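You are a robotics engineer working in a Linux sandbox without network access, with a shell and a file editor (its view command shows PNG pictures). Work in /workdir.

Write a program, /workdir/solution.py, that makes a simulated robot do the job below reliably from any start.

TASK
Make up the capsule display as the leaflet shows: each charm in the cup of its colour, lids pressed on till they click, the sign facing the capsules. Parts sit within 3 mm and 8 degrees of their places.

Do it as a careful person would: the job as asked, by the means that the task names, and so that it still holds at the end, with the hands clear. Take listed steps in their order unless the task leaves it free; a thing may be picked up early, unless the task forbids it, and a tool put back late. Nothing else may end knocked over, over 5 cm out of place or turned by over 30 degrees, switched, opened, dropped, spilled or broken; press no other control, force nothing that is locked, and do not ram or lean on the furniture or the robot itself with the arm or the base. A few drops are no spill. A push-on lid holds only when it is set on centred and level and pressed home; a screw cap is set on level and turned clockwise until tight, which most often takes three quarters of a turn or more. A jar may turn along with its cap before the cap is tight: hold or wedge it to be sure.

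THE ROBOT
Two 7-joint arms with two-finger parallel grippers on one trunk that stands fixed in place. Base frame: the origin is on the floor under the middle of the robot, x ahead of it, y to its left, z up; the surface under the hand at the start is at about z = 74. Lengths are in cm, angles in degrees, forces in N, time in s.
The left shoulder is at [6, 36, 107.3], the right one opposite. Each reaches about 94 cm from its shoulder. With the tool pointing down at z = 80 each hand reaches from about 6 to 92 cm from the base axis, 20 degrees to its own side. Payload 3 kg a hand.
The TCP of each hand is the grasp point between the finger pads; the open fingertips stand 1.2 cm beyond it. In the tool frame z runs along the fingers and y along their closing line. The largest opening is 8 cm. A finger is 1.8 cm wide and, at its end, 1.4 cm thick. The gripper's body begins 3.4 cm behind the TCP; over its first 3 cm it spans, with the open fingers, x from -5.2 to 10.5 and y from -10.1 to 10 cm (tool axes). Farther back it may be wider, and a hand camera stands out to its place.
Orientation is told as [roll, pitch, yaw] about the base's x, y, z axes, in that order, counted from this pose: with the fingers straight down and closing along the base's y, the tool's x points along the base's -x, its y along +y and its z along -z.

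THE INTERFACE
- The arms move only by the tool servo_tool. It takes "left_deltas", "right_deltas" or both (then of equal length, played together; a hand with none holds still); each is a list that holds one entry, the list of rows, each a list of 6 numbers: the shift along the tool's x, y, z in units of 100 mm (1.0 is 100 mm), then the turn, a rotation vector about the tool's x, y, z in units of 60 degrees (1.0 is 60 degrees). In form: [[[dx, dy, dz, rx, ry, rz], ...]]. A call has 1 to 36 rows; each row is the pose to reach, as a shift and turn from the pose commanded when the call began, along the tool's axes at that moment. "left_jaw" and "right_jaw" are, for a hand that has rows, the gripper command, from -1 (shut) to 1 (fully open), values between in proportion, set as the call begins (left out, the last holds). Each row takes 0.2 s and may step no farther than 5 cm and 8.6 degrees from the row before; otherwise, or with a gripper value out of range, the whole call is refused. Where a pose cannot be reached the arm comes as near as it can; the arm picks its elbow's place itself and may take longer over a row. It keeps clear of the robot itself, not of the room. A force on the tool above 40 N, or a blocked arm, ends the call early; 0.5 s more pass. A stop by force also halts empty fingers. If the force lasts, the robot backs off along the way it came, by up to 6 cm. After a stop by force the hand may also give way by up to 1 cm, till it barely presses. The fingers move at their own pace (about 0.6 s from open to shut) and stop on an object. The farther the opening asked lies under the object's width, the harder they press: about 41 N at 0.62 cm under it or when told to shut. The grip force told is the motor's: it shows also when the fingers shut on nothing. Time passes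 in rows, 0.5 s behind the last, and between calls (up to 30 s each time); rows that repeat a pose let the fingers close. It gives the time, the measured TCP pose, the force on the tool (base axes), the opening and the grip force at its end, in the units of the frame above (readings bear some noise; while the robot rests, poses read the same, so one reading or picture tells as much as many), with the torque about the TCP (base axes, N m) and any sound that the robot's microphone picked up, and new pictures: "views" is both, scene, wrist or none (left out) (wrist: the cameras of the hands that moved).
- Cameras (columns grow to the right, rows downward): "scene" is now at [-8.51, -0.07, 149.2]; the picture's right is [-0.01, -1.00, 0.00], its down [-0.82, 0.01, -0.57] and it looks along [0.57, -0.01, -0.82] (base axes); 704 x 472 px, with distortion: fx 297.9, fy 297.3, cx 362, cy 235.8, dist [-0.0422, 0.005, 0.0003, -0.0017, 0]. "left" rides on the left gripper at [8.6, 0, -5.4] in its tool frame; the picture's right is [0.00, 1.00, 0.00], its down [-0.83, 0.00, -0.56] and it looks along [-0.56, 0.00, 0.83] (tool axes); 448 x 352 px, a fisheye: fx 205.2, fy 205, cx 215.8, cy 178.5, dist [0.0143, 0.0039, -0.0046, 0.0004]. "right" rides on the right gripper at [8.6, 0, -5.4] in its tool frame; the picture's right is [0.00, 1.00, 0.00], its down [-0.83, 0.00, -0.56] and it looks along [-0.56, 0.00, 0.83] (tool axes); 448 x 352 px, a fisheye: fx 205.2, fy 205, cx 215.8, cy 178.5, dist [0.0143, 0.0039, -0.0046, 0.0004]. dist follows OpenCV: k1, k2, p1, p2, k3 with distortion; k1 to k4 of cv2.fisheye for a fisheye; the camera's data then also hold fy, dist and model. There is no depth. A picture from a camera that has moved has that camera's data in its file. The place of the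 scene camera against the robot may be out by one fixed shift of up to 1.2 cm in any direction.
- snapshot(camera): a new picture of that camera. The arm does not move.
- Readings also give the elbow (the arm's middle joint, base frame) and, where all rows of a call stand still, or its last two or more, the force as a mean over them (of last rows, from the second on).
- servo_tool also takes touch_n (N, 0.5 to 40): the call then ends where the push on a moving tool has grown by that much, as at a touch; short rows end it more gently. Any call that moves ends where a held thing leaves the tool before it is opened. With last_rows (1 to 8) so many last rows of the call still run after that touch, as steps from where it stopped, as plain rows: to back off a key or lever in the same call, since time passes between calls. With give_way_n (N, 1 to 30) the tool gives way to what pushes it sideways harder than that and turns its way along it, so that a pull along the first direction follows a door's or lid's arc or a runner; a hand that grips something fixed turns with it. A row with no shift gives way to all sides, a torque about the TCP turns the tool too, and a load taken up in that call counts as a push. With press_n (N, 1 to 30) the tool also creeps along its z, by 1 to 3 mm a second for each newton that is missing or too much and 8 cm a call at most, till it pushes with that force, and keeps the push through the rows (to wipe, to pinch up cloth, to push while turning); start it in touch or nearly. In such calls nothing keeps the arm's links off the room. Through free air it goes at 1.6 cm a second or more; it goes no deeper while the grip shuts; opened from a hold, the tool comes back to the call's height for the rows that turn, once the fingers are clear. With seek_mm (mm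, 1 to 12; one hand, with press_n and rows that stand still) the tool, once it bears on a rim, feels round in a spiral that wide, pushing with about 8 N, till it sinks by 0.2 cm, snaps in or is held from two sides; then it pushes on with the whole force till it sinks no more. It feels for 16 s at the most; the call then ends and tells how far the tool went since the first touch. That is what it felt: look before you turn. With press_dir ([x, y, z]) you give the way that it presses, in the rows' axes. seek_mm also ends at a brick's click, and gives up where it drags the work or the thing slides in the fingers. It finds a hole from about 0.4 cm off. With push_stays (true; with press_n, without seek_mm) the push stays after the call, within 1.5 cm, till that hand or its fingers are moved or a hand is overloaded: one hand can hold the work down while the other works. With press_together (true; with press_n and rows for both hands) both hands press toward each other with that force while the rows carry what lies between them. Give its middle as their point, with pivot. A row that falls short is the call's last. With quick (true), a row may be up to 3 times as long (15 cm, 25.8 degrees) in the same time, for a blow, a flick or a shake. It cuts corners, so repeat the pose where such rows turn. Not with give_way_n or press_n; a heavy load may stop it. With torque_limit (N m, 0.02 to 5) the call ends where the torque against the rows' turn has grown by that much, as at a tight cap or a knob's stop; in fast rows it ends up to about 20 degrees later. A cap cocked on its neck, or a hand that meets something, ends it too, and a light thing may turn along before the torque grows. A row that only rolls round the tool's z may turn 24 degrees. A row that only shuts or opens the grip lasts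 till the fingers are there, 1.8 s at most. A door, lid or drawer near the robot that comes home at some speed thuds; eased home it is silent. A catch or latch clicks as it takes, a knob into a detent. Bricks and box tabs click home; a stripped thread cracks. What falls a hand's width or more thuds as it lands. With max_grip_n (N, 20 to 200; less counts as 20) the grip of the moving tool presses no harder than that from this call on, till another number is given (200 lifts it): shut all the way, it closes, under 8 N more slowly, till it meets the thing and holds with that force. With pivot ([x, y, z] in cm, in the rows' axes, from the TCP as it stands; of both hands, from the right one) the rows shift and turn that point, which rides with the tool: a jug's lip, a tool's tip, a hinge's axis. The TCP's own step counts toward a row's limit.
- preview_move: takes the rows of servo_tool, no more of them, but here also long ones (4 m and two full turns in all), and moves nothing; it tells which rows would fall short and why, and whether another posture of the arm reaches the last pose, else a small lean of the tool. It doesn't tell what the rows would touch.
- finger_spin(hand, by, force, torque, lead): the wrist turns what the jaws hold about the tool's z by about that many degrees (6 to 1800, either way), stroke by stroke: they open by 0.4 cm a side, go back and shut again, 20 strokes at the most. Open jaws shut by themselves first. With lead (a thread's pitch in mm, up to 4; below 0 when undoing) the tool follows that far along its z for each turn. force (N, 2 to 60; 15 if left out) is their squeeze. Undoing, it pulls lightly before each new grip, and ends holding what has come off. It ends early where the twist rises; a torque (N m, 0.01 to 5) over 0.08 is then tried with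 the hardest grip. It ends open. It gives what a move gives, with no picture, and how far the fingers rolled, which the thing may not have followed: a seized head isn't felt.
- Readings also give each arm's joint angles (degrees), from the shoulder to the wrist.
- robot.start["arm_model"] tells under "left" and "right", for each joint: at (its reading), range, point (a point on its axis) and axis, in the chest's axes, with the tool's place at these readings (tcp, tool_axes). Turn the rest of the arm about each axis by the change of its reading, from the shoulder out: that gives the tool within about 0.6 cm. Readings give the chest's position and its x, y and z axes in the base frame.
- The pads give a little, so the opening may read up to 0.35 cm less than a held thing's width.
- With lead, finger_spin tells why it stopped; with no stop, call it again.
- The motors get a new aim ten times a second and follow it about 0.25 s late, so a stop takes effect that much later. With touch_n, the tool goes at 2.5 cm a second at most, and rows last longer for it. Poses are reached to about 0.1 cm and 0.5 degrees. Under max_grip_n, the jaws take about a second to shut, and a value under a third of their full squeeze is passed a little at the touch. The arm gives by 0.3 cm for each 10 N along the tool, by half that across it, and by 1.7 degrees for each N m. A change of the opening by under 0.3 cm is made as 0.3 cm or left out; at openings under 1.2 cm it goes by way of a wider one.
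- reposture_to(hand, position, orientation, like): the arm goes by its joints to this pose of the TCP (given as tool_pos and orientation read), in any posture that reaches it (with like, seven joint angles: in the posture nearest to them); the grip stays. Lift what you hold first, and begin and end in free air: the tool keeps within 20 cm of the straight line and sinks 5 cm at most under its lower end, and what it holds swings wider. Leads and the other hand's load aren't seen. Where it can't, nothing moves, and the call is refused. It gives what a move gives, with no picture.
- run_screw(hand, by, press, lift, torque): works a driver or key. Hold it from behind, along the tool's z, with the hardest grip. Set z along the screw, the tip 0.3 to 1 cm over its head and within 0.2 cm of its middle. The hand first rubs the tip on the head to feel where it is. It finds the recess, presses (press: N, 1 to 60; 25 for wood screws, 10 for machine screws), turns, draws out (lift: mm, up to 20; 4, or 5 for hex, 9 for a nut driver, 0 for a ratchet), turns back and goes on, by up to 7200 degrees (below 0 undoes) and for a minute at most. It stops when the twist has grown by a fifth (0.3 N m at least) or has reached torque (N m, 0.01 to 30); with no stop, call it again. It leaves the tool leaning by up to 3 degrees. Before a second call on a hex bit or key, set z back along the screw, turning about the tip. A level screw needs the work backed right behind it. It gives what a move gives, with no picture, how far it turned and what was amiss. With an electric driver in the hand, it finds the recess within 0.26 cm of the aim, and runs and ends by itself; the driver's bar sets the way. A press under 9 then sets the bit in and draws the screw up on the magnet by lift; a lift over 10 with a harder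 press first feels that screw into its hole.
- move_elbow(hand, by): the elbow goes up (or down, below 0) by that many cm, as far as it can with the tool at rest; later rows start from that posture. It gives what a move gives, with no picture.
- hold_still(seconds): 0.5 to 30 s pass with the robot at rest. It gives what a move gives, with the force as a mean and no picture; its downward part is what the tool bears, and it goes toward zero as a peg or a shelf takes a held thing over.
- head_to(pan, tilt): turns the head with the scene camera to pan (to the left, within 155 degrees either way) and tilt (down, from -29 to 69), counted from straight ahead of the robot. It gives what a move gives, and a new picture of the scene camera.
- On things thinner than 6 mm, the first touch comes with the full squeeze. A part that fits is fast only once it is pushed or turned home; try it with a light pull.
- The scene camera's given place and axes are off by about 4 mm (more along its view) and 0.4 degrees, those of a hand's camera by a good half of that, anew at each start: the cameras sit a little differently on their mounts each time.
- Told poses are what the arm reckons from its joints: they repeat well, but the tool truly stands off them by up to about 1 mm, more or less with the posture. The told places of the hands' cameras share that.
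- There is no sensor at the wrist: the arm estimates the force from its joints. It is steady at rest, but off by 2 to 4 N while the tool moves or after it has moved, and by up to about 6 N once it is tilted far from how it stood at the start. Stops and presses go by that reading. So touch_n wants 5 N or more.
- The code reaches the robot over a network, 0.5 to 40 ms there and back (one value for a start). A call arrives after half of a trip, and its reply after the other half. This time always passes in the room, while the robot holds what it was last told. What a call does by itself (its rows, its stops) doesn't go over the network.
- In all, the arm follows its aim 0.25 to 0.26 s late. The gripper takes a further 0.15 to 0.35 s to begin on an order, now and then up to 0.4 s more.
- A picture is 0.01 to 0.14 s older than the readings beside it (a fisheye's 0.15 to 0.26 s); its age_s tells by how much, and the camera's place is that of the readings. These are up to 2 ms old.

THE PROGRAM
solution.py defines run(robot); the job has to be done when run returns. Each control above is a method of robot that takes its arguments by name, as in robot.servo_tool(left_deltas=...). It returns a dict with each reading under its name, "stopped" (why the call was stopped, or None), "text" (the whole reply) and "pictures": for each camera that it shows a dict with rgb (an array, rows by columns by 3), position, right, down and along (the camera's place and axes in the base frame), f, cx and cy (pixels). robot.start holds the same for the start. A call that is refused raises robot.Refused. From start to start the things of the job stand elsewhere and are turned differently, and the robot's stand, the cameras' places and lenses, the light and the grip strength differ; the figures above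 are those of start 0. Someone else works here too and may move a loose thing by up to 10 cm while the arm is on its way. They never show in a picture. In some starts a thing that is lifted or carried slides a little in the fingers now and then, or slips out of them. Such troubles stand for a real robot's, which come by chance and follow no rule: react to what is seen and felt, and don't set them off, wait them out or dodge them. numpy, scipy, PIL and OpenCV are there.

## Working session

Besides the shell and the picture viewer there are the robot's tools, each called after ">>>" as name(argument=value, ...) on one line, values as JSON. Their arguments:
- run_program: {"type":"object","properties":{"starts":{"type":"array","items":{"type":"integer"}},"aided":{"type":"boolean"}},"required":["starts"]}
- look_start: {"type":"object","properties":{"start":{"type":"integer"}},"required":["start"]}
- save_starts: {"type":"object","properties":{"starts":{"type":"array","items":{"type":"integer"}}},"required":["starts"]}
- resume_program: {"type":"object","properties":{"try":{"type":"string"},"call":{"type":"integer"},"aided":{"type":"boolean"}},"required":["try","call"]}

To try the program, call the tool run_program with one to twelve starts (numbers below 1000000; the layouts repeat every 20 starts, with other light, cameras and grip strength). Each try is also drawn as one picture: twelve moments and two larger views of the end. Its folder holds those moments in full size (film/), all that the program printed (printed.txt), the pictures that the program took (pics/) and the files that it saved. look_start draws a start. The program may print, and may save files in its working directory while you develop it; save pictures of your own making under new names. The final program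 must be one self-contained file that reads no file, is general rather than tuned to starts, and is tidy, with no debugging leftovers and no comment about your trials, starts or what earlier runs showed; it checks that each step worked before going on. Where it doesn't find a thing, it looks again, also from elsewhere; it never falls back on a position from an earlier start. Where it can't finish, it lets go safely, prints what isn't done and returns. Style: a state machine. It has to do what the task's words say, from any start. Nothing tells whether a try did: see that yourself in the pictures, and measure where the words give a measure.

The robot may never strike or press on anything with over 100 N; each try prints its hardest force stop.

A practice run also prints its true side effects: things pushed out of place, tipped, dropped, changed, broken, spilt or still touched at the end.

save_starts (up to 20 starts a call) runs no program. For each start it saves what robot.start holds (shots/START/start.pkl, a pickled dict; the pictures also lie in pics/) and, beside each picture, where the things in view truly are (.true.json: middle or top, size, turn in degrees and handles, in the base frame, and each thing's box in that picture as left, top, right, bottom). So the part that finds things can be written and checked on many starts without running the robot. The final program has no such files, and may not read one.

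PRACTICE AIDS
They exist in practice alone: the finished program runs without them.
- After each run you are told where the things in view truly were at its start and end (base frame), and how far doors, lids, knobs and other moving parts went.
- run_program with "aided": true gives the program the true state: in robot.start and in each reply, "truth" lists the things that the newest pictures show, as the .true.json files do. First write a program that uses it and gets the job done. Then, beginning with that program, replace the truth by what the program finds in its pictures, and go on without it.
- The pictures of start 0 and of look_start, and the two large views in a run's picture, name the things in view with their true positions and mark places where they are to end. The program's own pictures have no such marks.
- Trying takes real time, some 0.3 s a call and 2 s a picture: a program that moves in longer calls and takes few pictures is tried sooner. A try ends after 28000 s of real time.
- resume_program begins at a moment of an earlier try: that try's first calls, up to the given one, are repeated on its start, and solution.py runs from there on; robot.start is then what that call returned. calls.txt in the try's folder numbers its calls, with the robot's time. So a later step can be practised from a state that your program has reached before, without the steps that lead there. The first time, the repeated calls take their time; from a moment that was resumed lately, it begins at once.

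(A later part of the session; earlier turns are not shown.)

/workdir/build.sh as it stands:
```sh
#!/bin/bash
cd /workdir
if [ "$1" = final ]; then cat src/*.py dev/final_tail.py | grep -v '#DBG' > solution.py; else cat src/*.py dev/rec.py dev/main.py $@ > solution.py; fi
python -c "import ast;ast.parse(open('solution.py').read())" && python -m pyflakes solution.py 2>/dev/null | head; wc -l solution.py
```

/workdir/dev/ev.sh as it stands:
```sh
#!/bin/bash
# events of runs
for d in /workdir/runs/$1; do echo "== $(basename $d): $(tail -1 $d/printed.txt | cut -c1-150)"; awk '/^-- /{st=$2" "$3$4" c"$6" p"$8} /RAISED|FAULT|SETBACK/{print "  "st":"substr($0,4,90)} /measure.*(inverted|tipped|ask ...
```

>>> run_program(starts=[7304,2655,24,44], aided=true)

```text
start 7304: the program ran to its end; ended at 851 s after 437 calls; force stops 0; side effects: none; picture: runs/034_start7304/film.png
truly, at the start (base frame, cm): capsule display block middle [49.5, 1.0, 75.2], turned -90.0 degrees; capsule cup middle [36.1, 25.4, 75.3], turned -170.0 degrees; heart charm middle [46.9, 18.5, 74.6], turned 83.0 degrees; capsule cup middle [32.1, 15.8, 75.3], turned -152.0 degrees; star charm middle [58.4, -12.7, 74.6], turned -135.0 degrees; capsule cup middle [35.1, 34.7, 75.3], turned -86.0 degrees; dice charm middle [51.9, -16.5, 74.8], turned -151.0 degrees; capsule cup middle [46.2, 28.8, 75.3], turned -138.0 degrees; bear charm middle [52.5, 21.2, 74.6], turned 14.0 degrees; capsule sign middle [54.6, -24.4, 78.8], turned -85.0 degrees; capsule lid middle [33.5, -6.0, 75.3], turned -14.0 degrees; capsule lid middle [34.8, -18.5, 75.3], turned -158.0 degrees; capsule lid middle [35.2, -28.6, 75.3], turned -113.0 degrees; capsule lid middle [55.4, -34.9, 75.3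], turned -174.0 degrees; sign rest middle [54.6, -24.4, 75.1], turned -85.0 degrees; bead loop middle [89.9, 24.5, 104.1], turned -86.0 degrees
truly, at the end (base frame, cm): capsule display block middle [49.5, 0.9, 75.2], turned -90.0 degrees; capsule cup middle [47.7, 11.1, 76.7], turned -170.0 degrees; heart charm middle [47.6, 11.1, 76.4], turned -90.0 degrees; capsule cup middle [47.8, 4.4, 76.7], turned -153.0 degrees; star charm middle [47.9, 4.4, 76.4], turned -91.0 degrees; capsule cup middle [47.8, -2.5, 76.7], turned -87.0 degrees; dice charm middle [47.8, -2.4, 76.6], turned -90.0 degrees; capsule cup middle [47.8, -9.3, 76.7], turned -138.0 degrees; bear charm middle [47.9, -9.2, 76.4], turned -89.0 degrees; capsule sign middle [53.4, 1.0, 79.6], turned -90.0 degrees; capsule lid middle [47.7, 11.1, 79.0], turned -15.0 degrees; capsule lid middle [47.8, 4.4, 78.9], turned -159.0 degrees; capsule lid middle [47.7, -2.6, 79.0], turned -113.0 degrees; capsule lid middle [47.8, -9.3, 78.9], turned -175.0 degrees; letter bead middle [39.9, 55.4, 75.6], turned -95.0 degrees; flower bead middle [39.9, 50.8, 75.4], turned -90.0 degrees
Setback in carry (charm of the blue capsule): stopped in row 11 (right hand): the held thing left the tool
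The display is made up.

start 2655: the program ran to its end; ended at 742 s after 407 calls; force stops 0; side effects: none; picture: runs/034_start2655/film.png
truly, at the start (base frame, cm): capsule display block middle [50.9, 11.6, 75.2], turned -93.0 degrees; capsule cup middle [47.0, 32.7, 75.3], turned -29.0 degrees; heart charm middle [27.9, -17.0, 74.6], turned 77.0 degrees; capsule cup middle [33.8, 30.7, 75.3], turned 89.0 degrees; star charm middle [61.0, -1.1, 74.6], turned 94.0 degrees; capsule cup middle [37.8, 17.3, 75.3], turned 29.0 degrees; dice charm middle [29.4, 10.4, 74.8], turned 101.0 degrees; capsule cup middle [31.8, 52.4, 75.3], turned -88.0 degrees; bear charm middle [38.0, -12.5, 74.6], turned -5.0 degrees; capsule sign middle [56.0, -13.8, 78.8], turned -84.0 degrees; capsule lid middle [59.8, -23.3, 75.3], turned -174.0 degrees; capsule lid middle [37.6, 4.8, 75.3], turned 17.0 degrees; capsule lid middle [37.3, -6.0, 75.3], turned 106.0 degrees; capsule lid middle [41.5, -19.0, 75.3], turned -120.0 degrees; sign rest middle [56.0, -13.8, 75.1], turned -84.0 degrees; leaflet middle [78.3, 6.7, 87.3], turned -75.0 degrees
truly, at the end (base frame, cm): capsule display block middle [50.7, 11.4, 75.2], turned -94.0 degrees; capsule cup middle [49.6, 21.7, 76.7], turned -37.0 degrees; capsule cup middle [49.2, 15.0, 76.7], turned 85.0 degrees; capsule cup middle [48.8, 8.2, 76.7], turned 35.0 degrees; dice charm middle [48.9, 8.2, 76.6], turned -94.0 degrees; capsule cup middle [48.4, 1.4, 76.7], turned -130.0 degrees; bear charm middle [48.5, 1.4, 76.4], turned -95.0 degrees; capsule sign middle [54.5, 11.3, 79.6], turned -94.0 degrees; capsule lid middle [48.3, 1.4, 79.0], turned -179.0 degrees; capsule lid middle [49.6, 21.7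, 79.0], turned 23.0 degrees; capsule lid middle [49.2, 15.0, 78.9], turned 107.0 degrees; capsule lid middle [48.8, 8.3, 79.0], turned -113.0 degrees; screw-on key ring middle [39.9, 51.5, 77.0], turned -90.0 degrees; star bead middle [40.0, 56.2, 75.4], turned -90.0 degrees; spare bead middle [45.5, 56.2, 75.6], turned -86.0 degrees; flower bead middle [39.9, 60.8, 75.4], turned -90.0 degrees
Setback in carry (lid of the yellow capsule): stopped in row 11 (left hand): the held thing left the tool
The display is made up.

start 24: the program ran to its end; ended at 848 s after 435 calls; force stops 0; side effects: none; picture: runs/034_start24/film.png
truly, at the start (base frame, cm): capsule display block middle [49.5, 1.0, 75.2], turned -90.0 degrees; capsule cup middle [36.1, 25.4, 75.3], turned -170.0 degrees; heart charm middle [46.9, 18.5, 74.6], turned 83.0 degrees; capsule cup middle [32.1, 15.8, 75.3], turned -152.0 degrees; star charm middle [58.4, -12.7, 74.6], turned -135.0 degrees; capsule cup middle [35.1, 34.7, 75.3], turned -86.0 degrees; dice charm middle [51.9, -16.5, 74.8], turned -151.0 degrees; capsule cup middle [46.2, 28.8, 75.3], turned -138.0 degrees; bear charm middle [52.5, 21.2, 74.6], turned 14.0 degrees; capsule sign middle [54.6, -24.4, 78.8], turned -85.0 degrees; capsule lid middle [33.5, -6.0, 75.3], turned -14.0 degrees; capsule lid middle [34.8, -18.5, 75.3], turned -158.0 degrees; capsule lid middle [35.2, -28.6, 75.3], turned -113.0 degrees; capsule lid middle [55.4, -34.9, 75.3], turned -174.0 degrees; sign rest middle [54.6, -24.4, 75.1], turned -85.0 degrees; bead loop middle [89.9, 24.5, 104.1], turned -86.0 degrees
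truly, at the end (base frame, cm): capsule display block middle [49.5, 0.9, 75.2], turned -90.0 degrees; capsule cup middle [47.8, 11.2, 76.7], turned -170.0 degrees; heart charm middle [47.7, 11.1, 76.4], turned -91.0 degrees; capsule cup middle [47.7, 4.3, 76.7], turned -151.0 degrees; star charm middle [47.8, 4.4, 76.4], turned -90.0 degrees; capsule cup middle [47.7, -2.4, 76.7], turned -87.0 degrees; dice charm middle [47.8, -2.4, 76.6], turned -90.0 degrees; capsule cup middle [47.7, -9.3, 76.7], turned -138.0 degrees; bear charm middle [47.8, -9.3, 76.4], turned -89.0 degrees; capsule sign middle [53.3, 1.0, 79.6], turned -90.0 degrees; capsule lid middle [47.8, 11.1, 79.0], turned -14.0 degrees; capsule lid middle [47.7, 4.3, 78.9], turned -163.0 degrees; capsule lid middle [47.7, -2.5, 79.0], turned -112.0 degrees; capsule lid middle [47.8, -9.3, 79.0], turned -175.0 degrees; letter bead middle [39.9, 55.4, 75.6], turned -95.0 degrees; flower bead middle [39.9, 50.8, 75.4], turned -90.0 degrees
The display is made up.

start 44: the program ran to its end; ended at 847 s after 427 calls; force stops 0; side effects: none; picture: runs/034_start44/film.png
truly, at the start (base frame, cm): capsule display block middle [49.5, 1.0, 75.2], turned -90.0 degrees; capsule cup middle [36.1, 25.3, 75.3], turned -170.0 degrees; heart charm middle [46.9, 18.5, 74.6], turned 83.0 degrees; capsule cup middle [32.1, 15.8, 75.3], turned -152.0 degrees; star charm middle [58.4, -12.7, 74.6], turned -135.0 degrees; capsule cup middle [35.2, 34.7, 75.3], turned -86.0 degrees; dice charm middle [51.9, -16.5, 74.8], turned -151.0 degrees; capsule cup middle [46.2, 28.8, 75.3], turned -139.0 degrees; bear charm middle [52.6, 21.2, 74.6], turned 14.0 degrees; capsule sign middle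 [54.6, -24.4, 78.8], turned -85.0 degrees; capsule lid middle [33.5, -6.0, 75.3], turned -14.0 degrees; capsule lid middle [34.8, -18.5, 75.3], turned -158.0 degrees; capsule lid middle [35.2, -28.6, 75.3], turned -113.0 degrees; capsule lid middle [55.4, -34.9, 75.3], turned -174.0 degrees; sign rest middle [54.6, -24.4, 75.1], turned -85.0 degrees; leaflet middle [76.4, -9.1, 87.3], turned -78.0 degrees
truly, at the end (base frame, cm): capsule display block middle [49.4, 0.8, 75.2], turned -90.0 degrees; capsule cup middle [47.7, 11.0, 76.7], turned -165.0 degrees; heart charm middle [47.6, 10.9, 76.4], turned -90.0 degrees; capsule cup middle [47.6, 4.2, 76.7], turned -153.0 degrees; star charm middle [47.8, 4.2, 76.4], turned -91.0 degrees; capsule cup middle [47.6, -2.7, 76.7], turned -87.0 degrees; dice charm middle [47.6, -2.7, 76.6], turned -91.0 degrees; capsule cup middle [47.6, -9.4, 76.7], turned -138.0 degrees; bear charm middle [47.7, -9.4, 76.4], turned -91.0 degrees; capsule sign middle [53.3, 0.7, 79.6], turned -90.0 degrees; capsule lid middle [47.7, 11.0, 79.0], turned -15.0 degrees; capsule lid middle [47.6, 4.2, 79.0], turned -161.0 degrees; capsule lid middle [47.6, -2.7, 79.0], turned -113.0 degrees; capsule lid middle [47.6, -9.4, 79.0], turned -176.0 degrees; letter bead middle [39.9, 55.4, 75.6], turned -95.0 degrees; flower bead middle [39.9, 50.8, 75.4], turned -90.0 degrees
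Setback in carry (cup of the pink capsule): stopped in row 6 (left hand): the held thing left the tool
Setback in carry (charm of the blue capsule): stopped in row 19 (left hand): the held thing left the tool
The display is made up.
```

```bash
cd /workdir && python dev/score.py '034*'; dev/ev.sh '034*' | cut -c1-170; for s in 7304 24 44; do sed -n "/-- locate ('charm', 'blue')/,/-- choose ('charm', 'blue')/p" runs/034_start$s/debug.txt | grep -E "move|gauge|gripped|measure" | cut -c1-210; done; grep -h "lid on" runs/034*/debug.txt | cut -c1-90
```

```text
034_start24 The display is made up. |heart 0.09 -1° t0 z76.4 |star 0.10 0° t0 z76.4 |dice 0.14 0° t0 z76.6 |bear 0.05 1° t0 z76.4 |sign 0.10 0° t0 z79.6 |lids 79.0/0 78.9/0 79.0/0 79.0/0
034_start2655 The display is made up. |heart 0.03 1° t0 z76.4 |star 0.17 0° t0 z76.4 |dice 0.24 0° t0 z76.6 |bear 0.26 -1° t0 z76.4 |sign 0.17 0° t0 z79.6 |lids 79.0/0 78.9/0 79.0/0 79.0/0
034_start44 The display is made up. |heart 0.13 0° t0 z76.4 |star 0.08 -1° t0 z76.4 |dice 0.10 -1° t0 z76.6 |bear 0.05 -1° t0 z76.4 |sign 0.14 0° t1 z79.6 |lids 79.0/0 79.0/0 79.0/0 79.0/0
034_start7304 The display is made up. |heart 0.01 0° t0 z76.4 |star 0.13 -1° t0 z76.4 |dice 0.14 0° t0 z76.6 |bear 0.18 1° t0 z76.4 |sign 0.14 0° t0 z79.6 |lids 79.0/0 78.9/0 79.0/0 78.9/0
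== 034_start24: The display is made up.
  set_down (charm,blue) c175 p51: SETBACK 1 locate
== 034_start2655: The display is made up.
  approach (cup,pink) c25 p10: SETBACK 1 locate
  locate (cup,pink) c29 p12: SETBACK 2 locate
  carry (lid,yellow) c262 p75: RAISED stopped in row 11 (left hand): the held thing left the tool; the commanded pose is
  recover (lid,yellow) c263 p75: SETBACK 2 search
  search (lid,yellow) c264 p75: SETBACK 3 locate
== 034_start44: The display is made up.
  carry (cup,pink) c34 p13: RAISED stopped in row 6 (left hand): the held thing left the tool; the commanded pose is 
  recover (cup,pink) c35 p13: SETBACK 2 search
  search (cup,pink) c36 p13: SETBACK 3 locate
  carry (charm,blue) c195 p57: RAISED stopped in row 19 (left hand): the held thing left the tool; the commanded pose is
  recover (charm,blue) c196 p57: SETBACK 2 search
  search (charm,blue) c197 p57: SETBACK 3 locate
  set_down (charm,blue) c211 p62: SETBACK 4 locate
== 034_start7304: The display is made up.
  set_down (charm,blue) c181 p52: SETBACK 1 locate
  carry (charm,blue) c197 p56: RAISED stopped in row 11 (right hand): the held thing left the tool; the commanded pose i
  recover (charm,blue) c198 p56: SETBACK 3 search
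  search (charm,blue) c199 p56: SETBACK 4 locate
    measure charm [ 51.96 -16.49  74.     0.     0.   205.9 ] upright
    move upright right Grip(yaw=230, xy=(0, 0), height=1.75, width=2.4, force=20.0, penalty=0.3, pitch=0, play=1.1) 75.9 -0.45 135.9 2.0 [ 32.    5.5  74.    0.    0.  265.9]
-- gauge_sign ('charm', 'blue') call 168 pic 48 t 322.6
    measure sign [ 54.64 -24.38  74.6    0.     0.   -85.35] upright
    move upright left Grip(yaw=50, xy=(0, 0), height=1.75, width=2.4, force=20.0, penalty=0.55, pitch=-15, play=1.1) -104.1 0.83 -44.1 2.0 [ 32.    5.5  74.    0.    0.  265.9]
    measure charm [ 51.99 -16.5   74.     0.     0.   209.8 ] upright
    gripped [-0.08  0.   -0.01] 2.3 17.7
    measure charm [ 31.97   5.52  74.     0.     0.   624.72] upright
    move upright right Grip(yaw=180, xy=(0, 0), height=2.1, width=1.7, force=20.0, penalty=0.0, pitch=0.0, play=1.5) 84.72 2.0 89.93 2.0 None
    measure charm [ 31.94   5.53  74.     0.     0.   264.14] upright
    gripped [ 0.1  -0.09  0.05] 1.63 18.6
    RAISED stopped in row 11 (right hand): the held thing left the tool; the commanded pose is now the measured one 
    measure charm [ 38.93  -1.15  74.     0.     0.   264.32] upright
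    move upright left Grip(yaw=90, xy=(0, 0), height=2.1, width=1.7, force=20.0, penalty=0.0, pitch=0.0, play=1.5) -5.68 2.0 -0.07 1.75 None
    measure charm [ 38.93  -1.07  74.     0.     0.   264.84] upright
    gripped [-0.04  0.09  0.05] 1.63 19.5
    measure charm [ 51.93 -16.43  74.     0.     0.   206.03] upright
    move upright right Grip(yaw=230, xy=(0, 0), height=1.75, width=2.4, force=20.0, penalty=0.6, pitch=18, play=1.1) 76.03 -0.18 136.03 2.0 [ 32.     5.5   74.     0.     0.   266.03]
-- gauge_sign ('charm', 'blue') call 162 pic 47 t 318.8
    measure sign [ 54.6  -24.28  74.6    0.     0.   -85.28] upright
    move upright left Grip(yaw=50, xy=(0, 0), height=1.75, width=2.4, force=20.0, penalty=0.55, pitch=-15, play=1.1) -103.97 0.79 -43.97 2.0 [ 32.     5.5   74.     0.     0.   266.03]
    measure charm [ 51.94 -16.44  74.     0.     0.   209.06] upright
    gripped [ 0.   -0.05  0.05] 2.3 19.5
    measure charm [ 32.06   5.5   74.     0.     0.   265.64] upright
    move upright right Grip(yaw=180, xy=(0, 0), height=2.1, width=1.7, force=20.0, penalty=0.0, pitch=0.0, play=1.5) 85.64 2.0 89.9 2.0 None
    measure charm [ 32.07   5.53  74.     0.     0.   264.44] upright
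    gripped [-0.11 -0.1   0.06] 1.64 19.4
    measure charm [ 51.94 -16.63  74.     0.     0.   206.97] upright
    move upright right Grip(yaw=150, xy=(0, 0), height=1.75, width=2.4, force=20.0, penalty=0.55, pitch=-15, play=1.1) -3.03 -0.29 56.97 2.0 [ 32.     5.5   74.     0.     0.   266.97]
-- gauge_sign ('charm', 'blue') call 183 pic 53 t 351.6
    measure sign [ 54.57 -24.51  74.6    0.     0.   -85.47] upright
    move upright left Grip(yaw=50, xy=(0, 0), height=1.75, width=2.4, force=20.0, penalty=0.55, pitch=-15, play=1.1) -103.03 0.86 -43.03 2.0 [ 32.     5.5   74.     0.     0.   266.97]
    measure charm [ 51.91 -16.61  74.     0.     0.   209.45] upright
    gripped [ 0.02  0.01 -0.08] 2.31 16.4
    RAISED stopped in row 19 (left hand): the held thing left the tool; the commanded pose is now the measured one 
    measure charm [ 40.9   -6.98  74.     0.     0.   218.07] upright
    move upright left Grip(yaw=140, xy=(0, 0), height=1.75, width=2.4, force=20.0, penalty=0.3, pitch=0, play=1.1) -1.93 2.0 28.07 2.0 [ 32.     5.5   74.     0.     0.   248.07]
    measure charm [ 40.91  -6.96  74.     0.     0.   218.77] upright
    gripped [ 0.02 -0.02 -0.1 ] 2.31 16.2
    measure charm [ 32.     5.41  74.     0.     0.   247.24] upright
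    move upright right Grip(yaw=180, xy=(0, 0), height=2.1, width=1.7, force=20.0, penalty=0.0, pitch=0.0, play=1.5) 67.24 2.0 89.89 2.0 None
    measure charm [ 32.1    5.29  74.     0.     0.   247.61] upright
    gripped [-0.03 -0.02  0.09] 1.64 16.6
    lid on False 0.98 [0.03 0.06] [ 0.06 -0.05] 0.09 0.08 0.3
    lid on True 1.0 [0.05 0.03] [ 0.09 -0.08] 0.12 0.13 -0.08
    lid on False 0.83 [-0.04  0.04] [0.04 0.31] 0.29 0.33 1.73
    lid on False 0.83 [-0.1  -0.02] [-0.02  0.08] 0.1 0.1 -0.45
    lid on True 0.7 [-0.05 -0.01] [0.01 0.06] 0.07 0.05 0.23
    lid on False 1.0 [0.02 0.02] [0.07 0.06] 0.08 0.1 0.73
    lid on True 1.0 [0.04 0.01] [0.07 0.06] 0.07 0.11 1.84
    lid on False 0.98 [ 0.02 -0.03] [-0.01  0.  ] 0.02 0.02 0.53
    lid on True 1.0 [ 0.05 -0.02] [0. 0.] 0.02 0.03 1.22
    lid on False 0.98 [ 0.02 -0.06] [-0.02 -0.03] 0.03 0.06 1.19
    lid on True 0.95 [ 0.04 -0.06] [-0.01 -0.02] 0.03 0.05 1.21
    lid on False 0.98 [-0.02 -0.14] [ 0.09 -0.05] 0.1 0.14 -0.22
    lid on True 0.73 [-0.01 -0.12] [ 0.13 -0.06] 0.13 0.17 -0.01
    lid on True 0.78 [ 0.03 -0.  ] [ 0.13 -0.01] 0.11 0.15 -0.49
    lid on False 1.0 [0.01 0.  ] [ 0.13 -0.09] 0.15 0.16 -1.23
    lid on True 1.0 [0.03 0.03] [ 0.14 -0.07] 0.15 0.17 -1.5
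    lid on True 1.0 [0.03 0.06] [ 0.13 -0.05] 0.14 0.15 -0.98
    lid on False 0.97 [0.03 0.01] [0.09 0.05] 0.08 0.12 0.32
    lid on True 1.0 [0.04 0.04] [0.11 0.07] 0.1 0.15 -0.53
    lid on True 0.97 [ 0.14 -0.17] [ 0.14 -0.19] 0.13 0.34 1.17
    lid on True 1.0 [-0.05  0.03] [ 0.05 -0.1 ] 0.14 0.09 -0.4
    lid on False 0.83 [-0.05  0.05] [0.11 0.09] 0.15 0.14 -0.62
    lid on True 0.82 [-0.04  0.1 ] [0.12 0.08] 0.14 0.17 -1.17
    lid on True 0.88 [-0.08 -0.01] [0.09 0.02] 0.13 0.06 -1.25
    lid on False 1.0 [-0.01 -0.08] [-0.05 -0.04] 0.05 0.1 -0.12
    lid on True 1.0 [ 0.01 -0.09] [-0.04 -0.05] 0.05 0.11 -0.11
    lid on False 1.0 [-0.01 -0.03] [0.02 0.01] 0.04 0.02 -1.51
    lid on True 1.0 [ 0.01 -0.01] [0.03 0.02] 0.04 0.04 -0.44
    lid on False 0.95 [-0.08 -0.07] [ 0.02 -0.02] 0.06 0.06 -0.33
    lid on True 0.98 [-0.09 -0.06] [ 0.03 -0.01] 0.08 0.05 -0.61
    lid on False 0.82 [0.03 0.09] [0.05 0.03] 0.04 0.1 -0.74
    lid on True 0.85 [0.02 0.11] [0.04 0.02] 0.05 0.09 -0.78
    lid on False 1.0 [ 0.   -0.05] [0.03 0.09] 0.12 0.07 0.66
    lid on True 1.0 [ 0.02 -0.07] [0.04 0.08] 0.12 0.06 -0.1
    lid on False 1.0 [ 0.1  -0.05] [0.19 0.  ] 0.14 0.24 2.18
    lid on True 1.0 [0.09 0.06] [0.17 0.05] 0.13 0.23 0.0
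    lid on True 1.0 [0.01 0.03] [0.14 0.04] 0.14 0.16 2.38
```

```bash
cd /workdir && ./build.sh final && python dev/lint.py && grep -c DBG solution.py; cp solution.py dev/final_035.py; cat dev/meas.py dev/pv.py; head -3 dev/e031.txt
```

```text
2002 solution.py
unused globals []
View [] set(); Plan [] set(); Solid [] set(); Prism [] set(); Relief [] set(); Setback [] set(); Arm [] set(); Part [] set(); Bench [] set(); Grip [] set(); Stance [] set(); Move [] set(); Job [] set(); 
0
import numpy as np,sys
# line: start | block x y yaw | 4 x (cup x y [charm x y yaw]) | sign x y yaw
OFF=[-0.09,0.12,0,0.05]; N=['heart','star','dice','bear']
for line in open(sys.argv[1]):
    if not line.strip(): continue
    p=[[float(x) for x in q.split()] for q in line.split('|')]; b=p[1]; a=np.radians(b[2]); R=np.array([[np.cos(a),np.sin(a)],[-np.sin(a),np.cos(a)]]); s=f'{int(p[0][0]):6d}'
    for k in range(4):
        q=p[2+k]; seat=np.array([(k-1.5)*6.8,-1.8]); cup=R@(np.array(q[:2])-b[:2]); s+=f' |cup {np.linalg.norm(cup-seat):.2f} {N[k]}'
        if len(q)>2:
            c=R@(np.array(q[2:4])-b[:2])-(0,OFF[k]); s+=f' {np.linalg.norm(c-seat):.2f}/{np.linalg.norm(c-cup):.2f} {(q[4]-b[2]+180)%360-180:+.0f}'
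        else: s+='    hidden   '
    q=p[6]; print(s,f'|sign {np.linalg.norm(R@(np.array(q[:2])-b[:2])-(0,3.8)):.2f} {q[2]-b[2]:+.0f}')
from ds import *
import json
from PIL import Image
np.set_printoptions(precision=2,suppress=True,linewidth=200)
S.DBG=lambda *a:None
CAM=np.column_stack([[0,1,0],[-0.8278,0,-0.561],[-0.561,0,0.8278]])
def views(run):
    out=[]
    for f in sorted(glob.glob(f'/workdir/runs/{run}/pics/*.json'),key=lambda f:int(f.split('/')[-1].split('_')[0])):
        if 'true' in f: continue
        k,cam=f.split('/')[-1][:-5].split('_'); p=json.load(open(f)); p['rgb']=np.array(Image.open(f[:-4]+'png').convert('RGB'))
        if cam=='scene' or int(k)==0: continue
        R=np.column_stack([p['right'],p['down'],p['along']])@CAM.T
        out.append((int(k),cam,S.View(p,(np.array(p['position'])-R@(8.6,0,-5.4),R,8.0))))
    return out
def calibrated(run,block):
    V=views(run); M={}
    for cam in('left','right'):
        vs=[v for k,c,v in V if c==cam][:4]; M[cam]=np.zeros(6)
        pose,q=S.fit(vs,S.block_solid(),S.standing(block,74,block[2]),(0,1,5),(12,8,5,3,2),M[cam])
    for k,c,v in V: v.remount(M[c])
    return V,pose
def story(run,block,colours=S.COLOURS,last=False):
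    V,pose=calibrated(run,block); B=S.Bench(); B.block=pose; res={}
    for k,cam,v in V:
        for c in colours:
            seat=B.seat('charm',c)
            if np.linalg.norm(v.pos[:2]-seat[:2])>2.6 or not 87<v.pos[2]<89.5: continue
            cups=[S.Part('cup',d,B.seat('cup',d)[:2],z=S.WELL_Z+2).prism().corners(0.1) for d in S.COLOURS]
            p,q=S.fit([v.without(cups)],S.block_solid((),True),B.block,(0,1,5),(10,5,2),damping=50.)
            if q>0.6: B.block=p
            seat=B.seat('charm',c)
            cup,qn=S.fit([v],S.NECKS[c],B.seat('cup',c),(0,1),(5,3,2))
            ch=S.covered_charm(v,c,seat)
            loc=lambda d:S.turned(d[:2],-seat[5])
            res.setdefault(c,[]).append((k,cam,v,loc(cup-seat),loc(ch-seat),seat))
    return res
if __name__=='__main__':
    res=story(sys.argv[1],np.array(sys.argv[2:5],float),sys.argv[5:] or S.COLOURS); ims=[]; lab=[]
    for c,rs in res.items():
        for k,cam,v,cup,ch,seat in rs:
            print(c,k,cam,'cup',cup,'charm',ch); ims.append(crop(v,seat[:3]+(0,0,1.3),52,2.4)[0]); lab.append(f'{c} {k}')
    sheet(ims,min(6,len(ims)),'/workdir/v/a.png',lab)
4202|55.2 9.9 92|57.2 -0.3|57.1 6.6 57.0 6.5 90|56.9 13.4 56.8 13.2 92|56.6 20.1 56.7 20.1 92|51.3 9.9 92
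7304|49.5 0.8 -90|47.7 10.9 47.6 11.0 -90|47.7 4.3 48.0 4.5 -90|47.8 -2.7 47.8 -2.6 -90|47.8 -9.5 47.7 -9.5 -92|53.3 0.7 -90
1548|50.3 0.8 -92|48.9 11.1 48.7 11.0 -92|48.7 4.2 48.8 4.3 -92|48.5 -2.6 48.5 -2.4 -92|48.3 -9.3 48.3 -9.3 -92|54.1 0.8 -92
```

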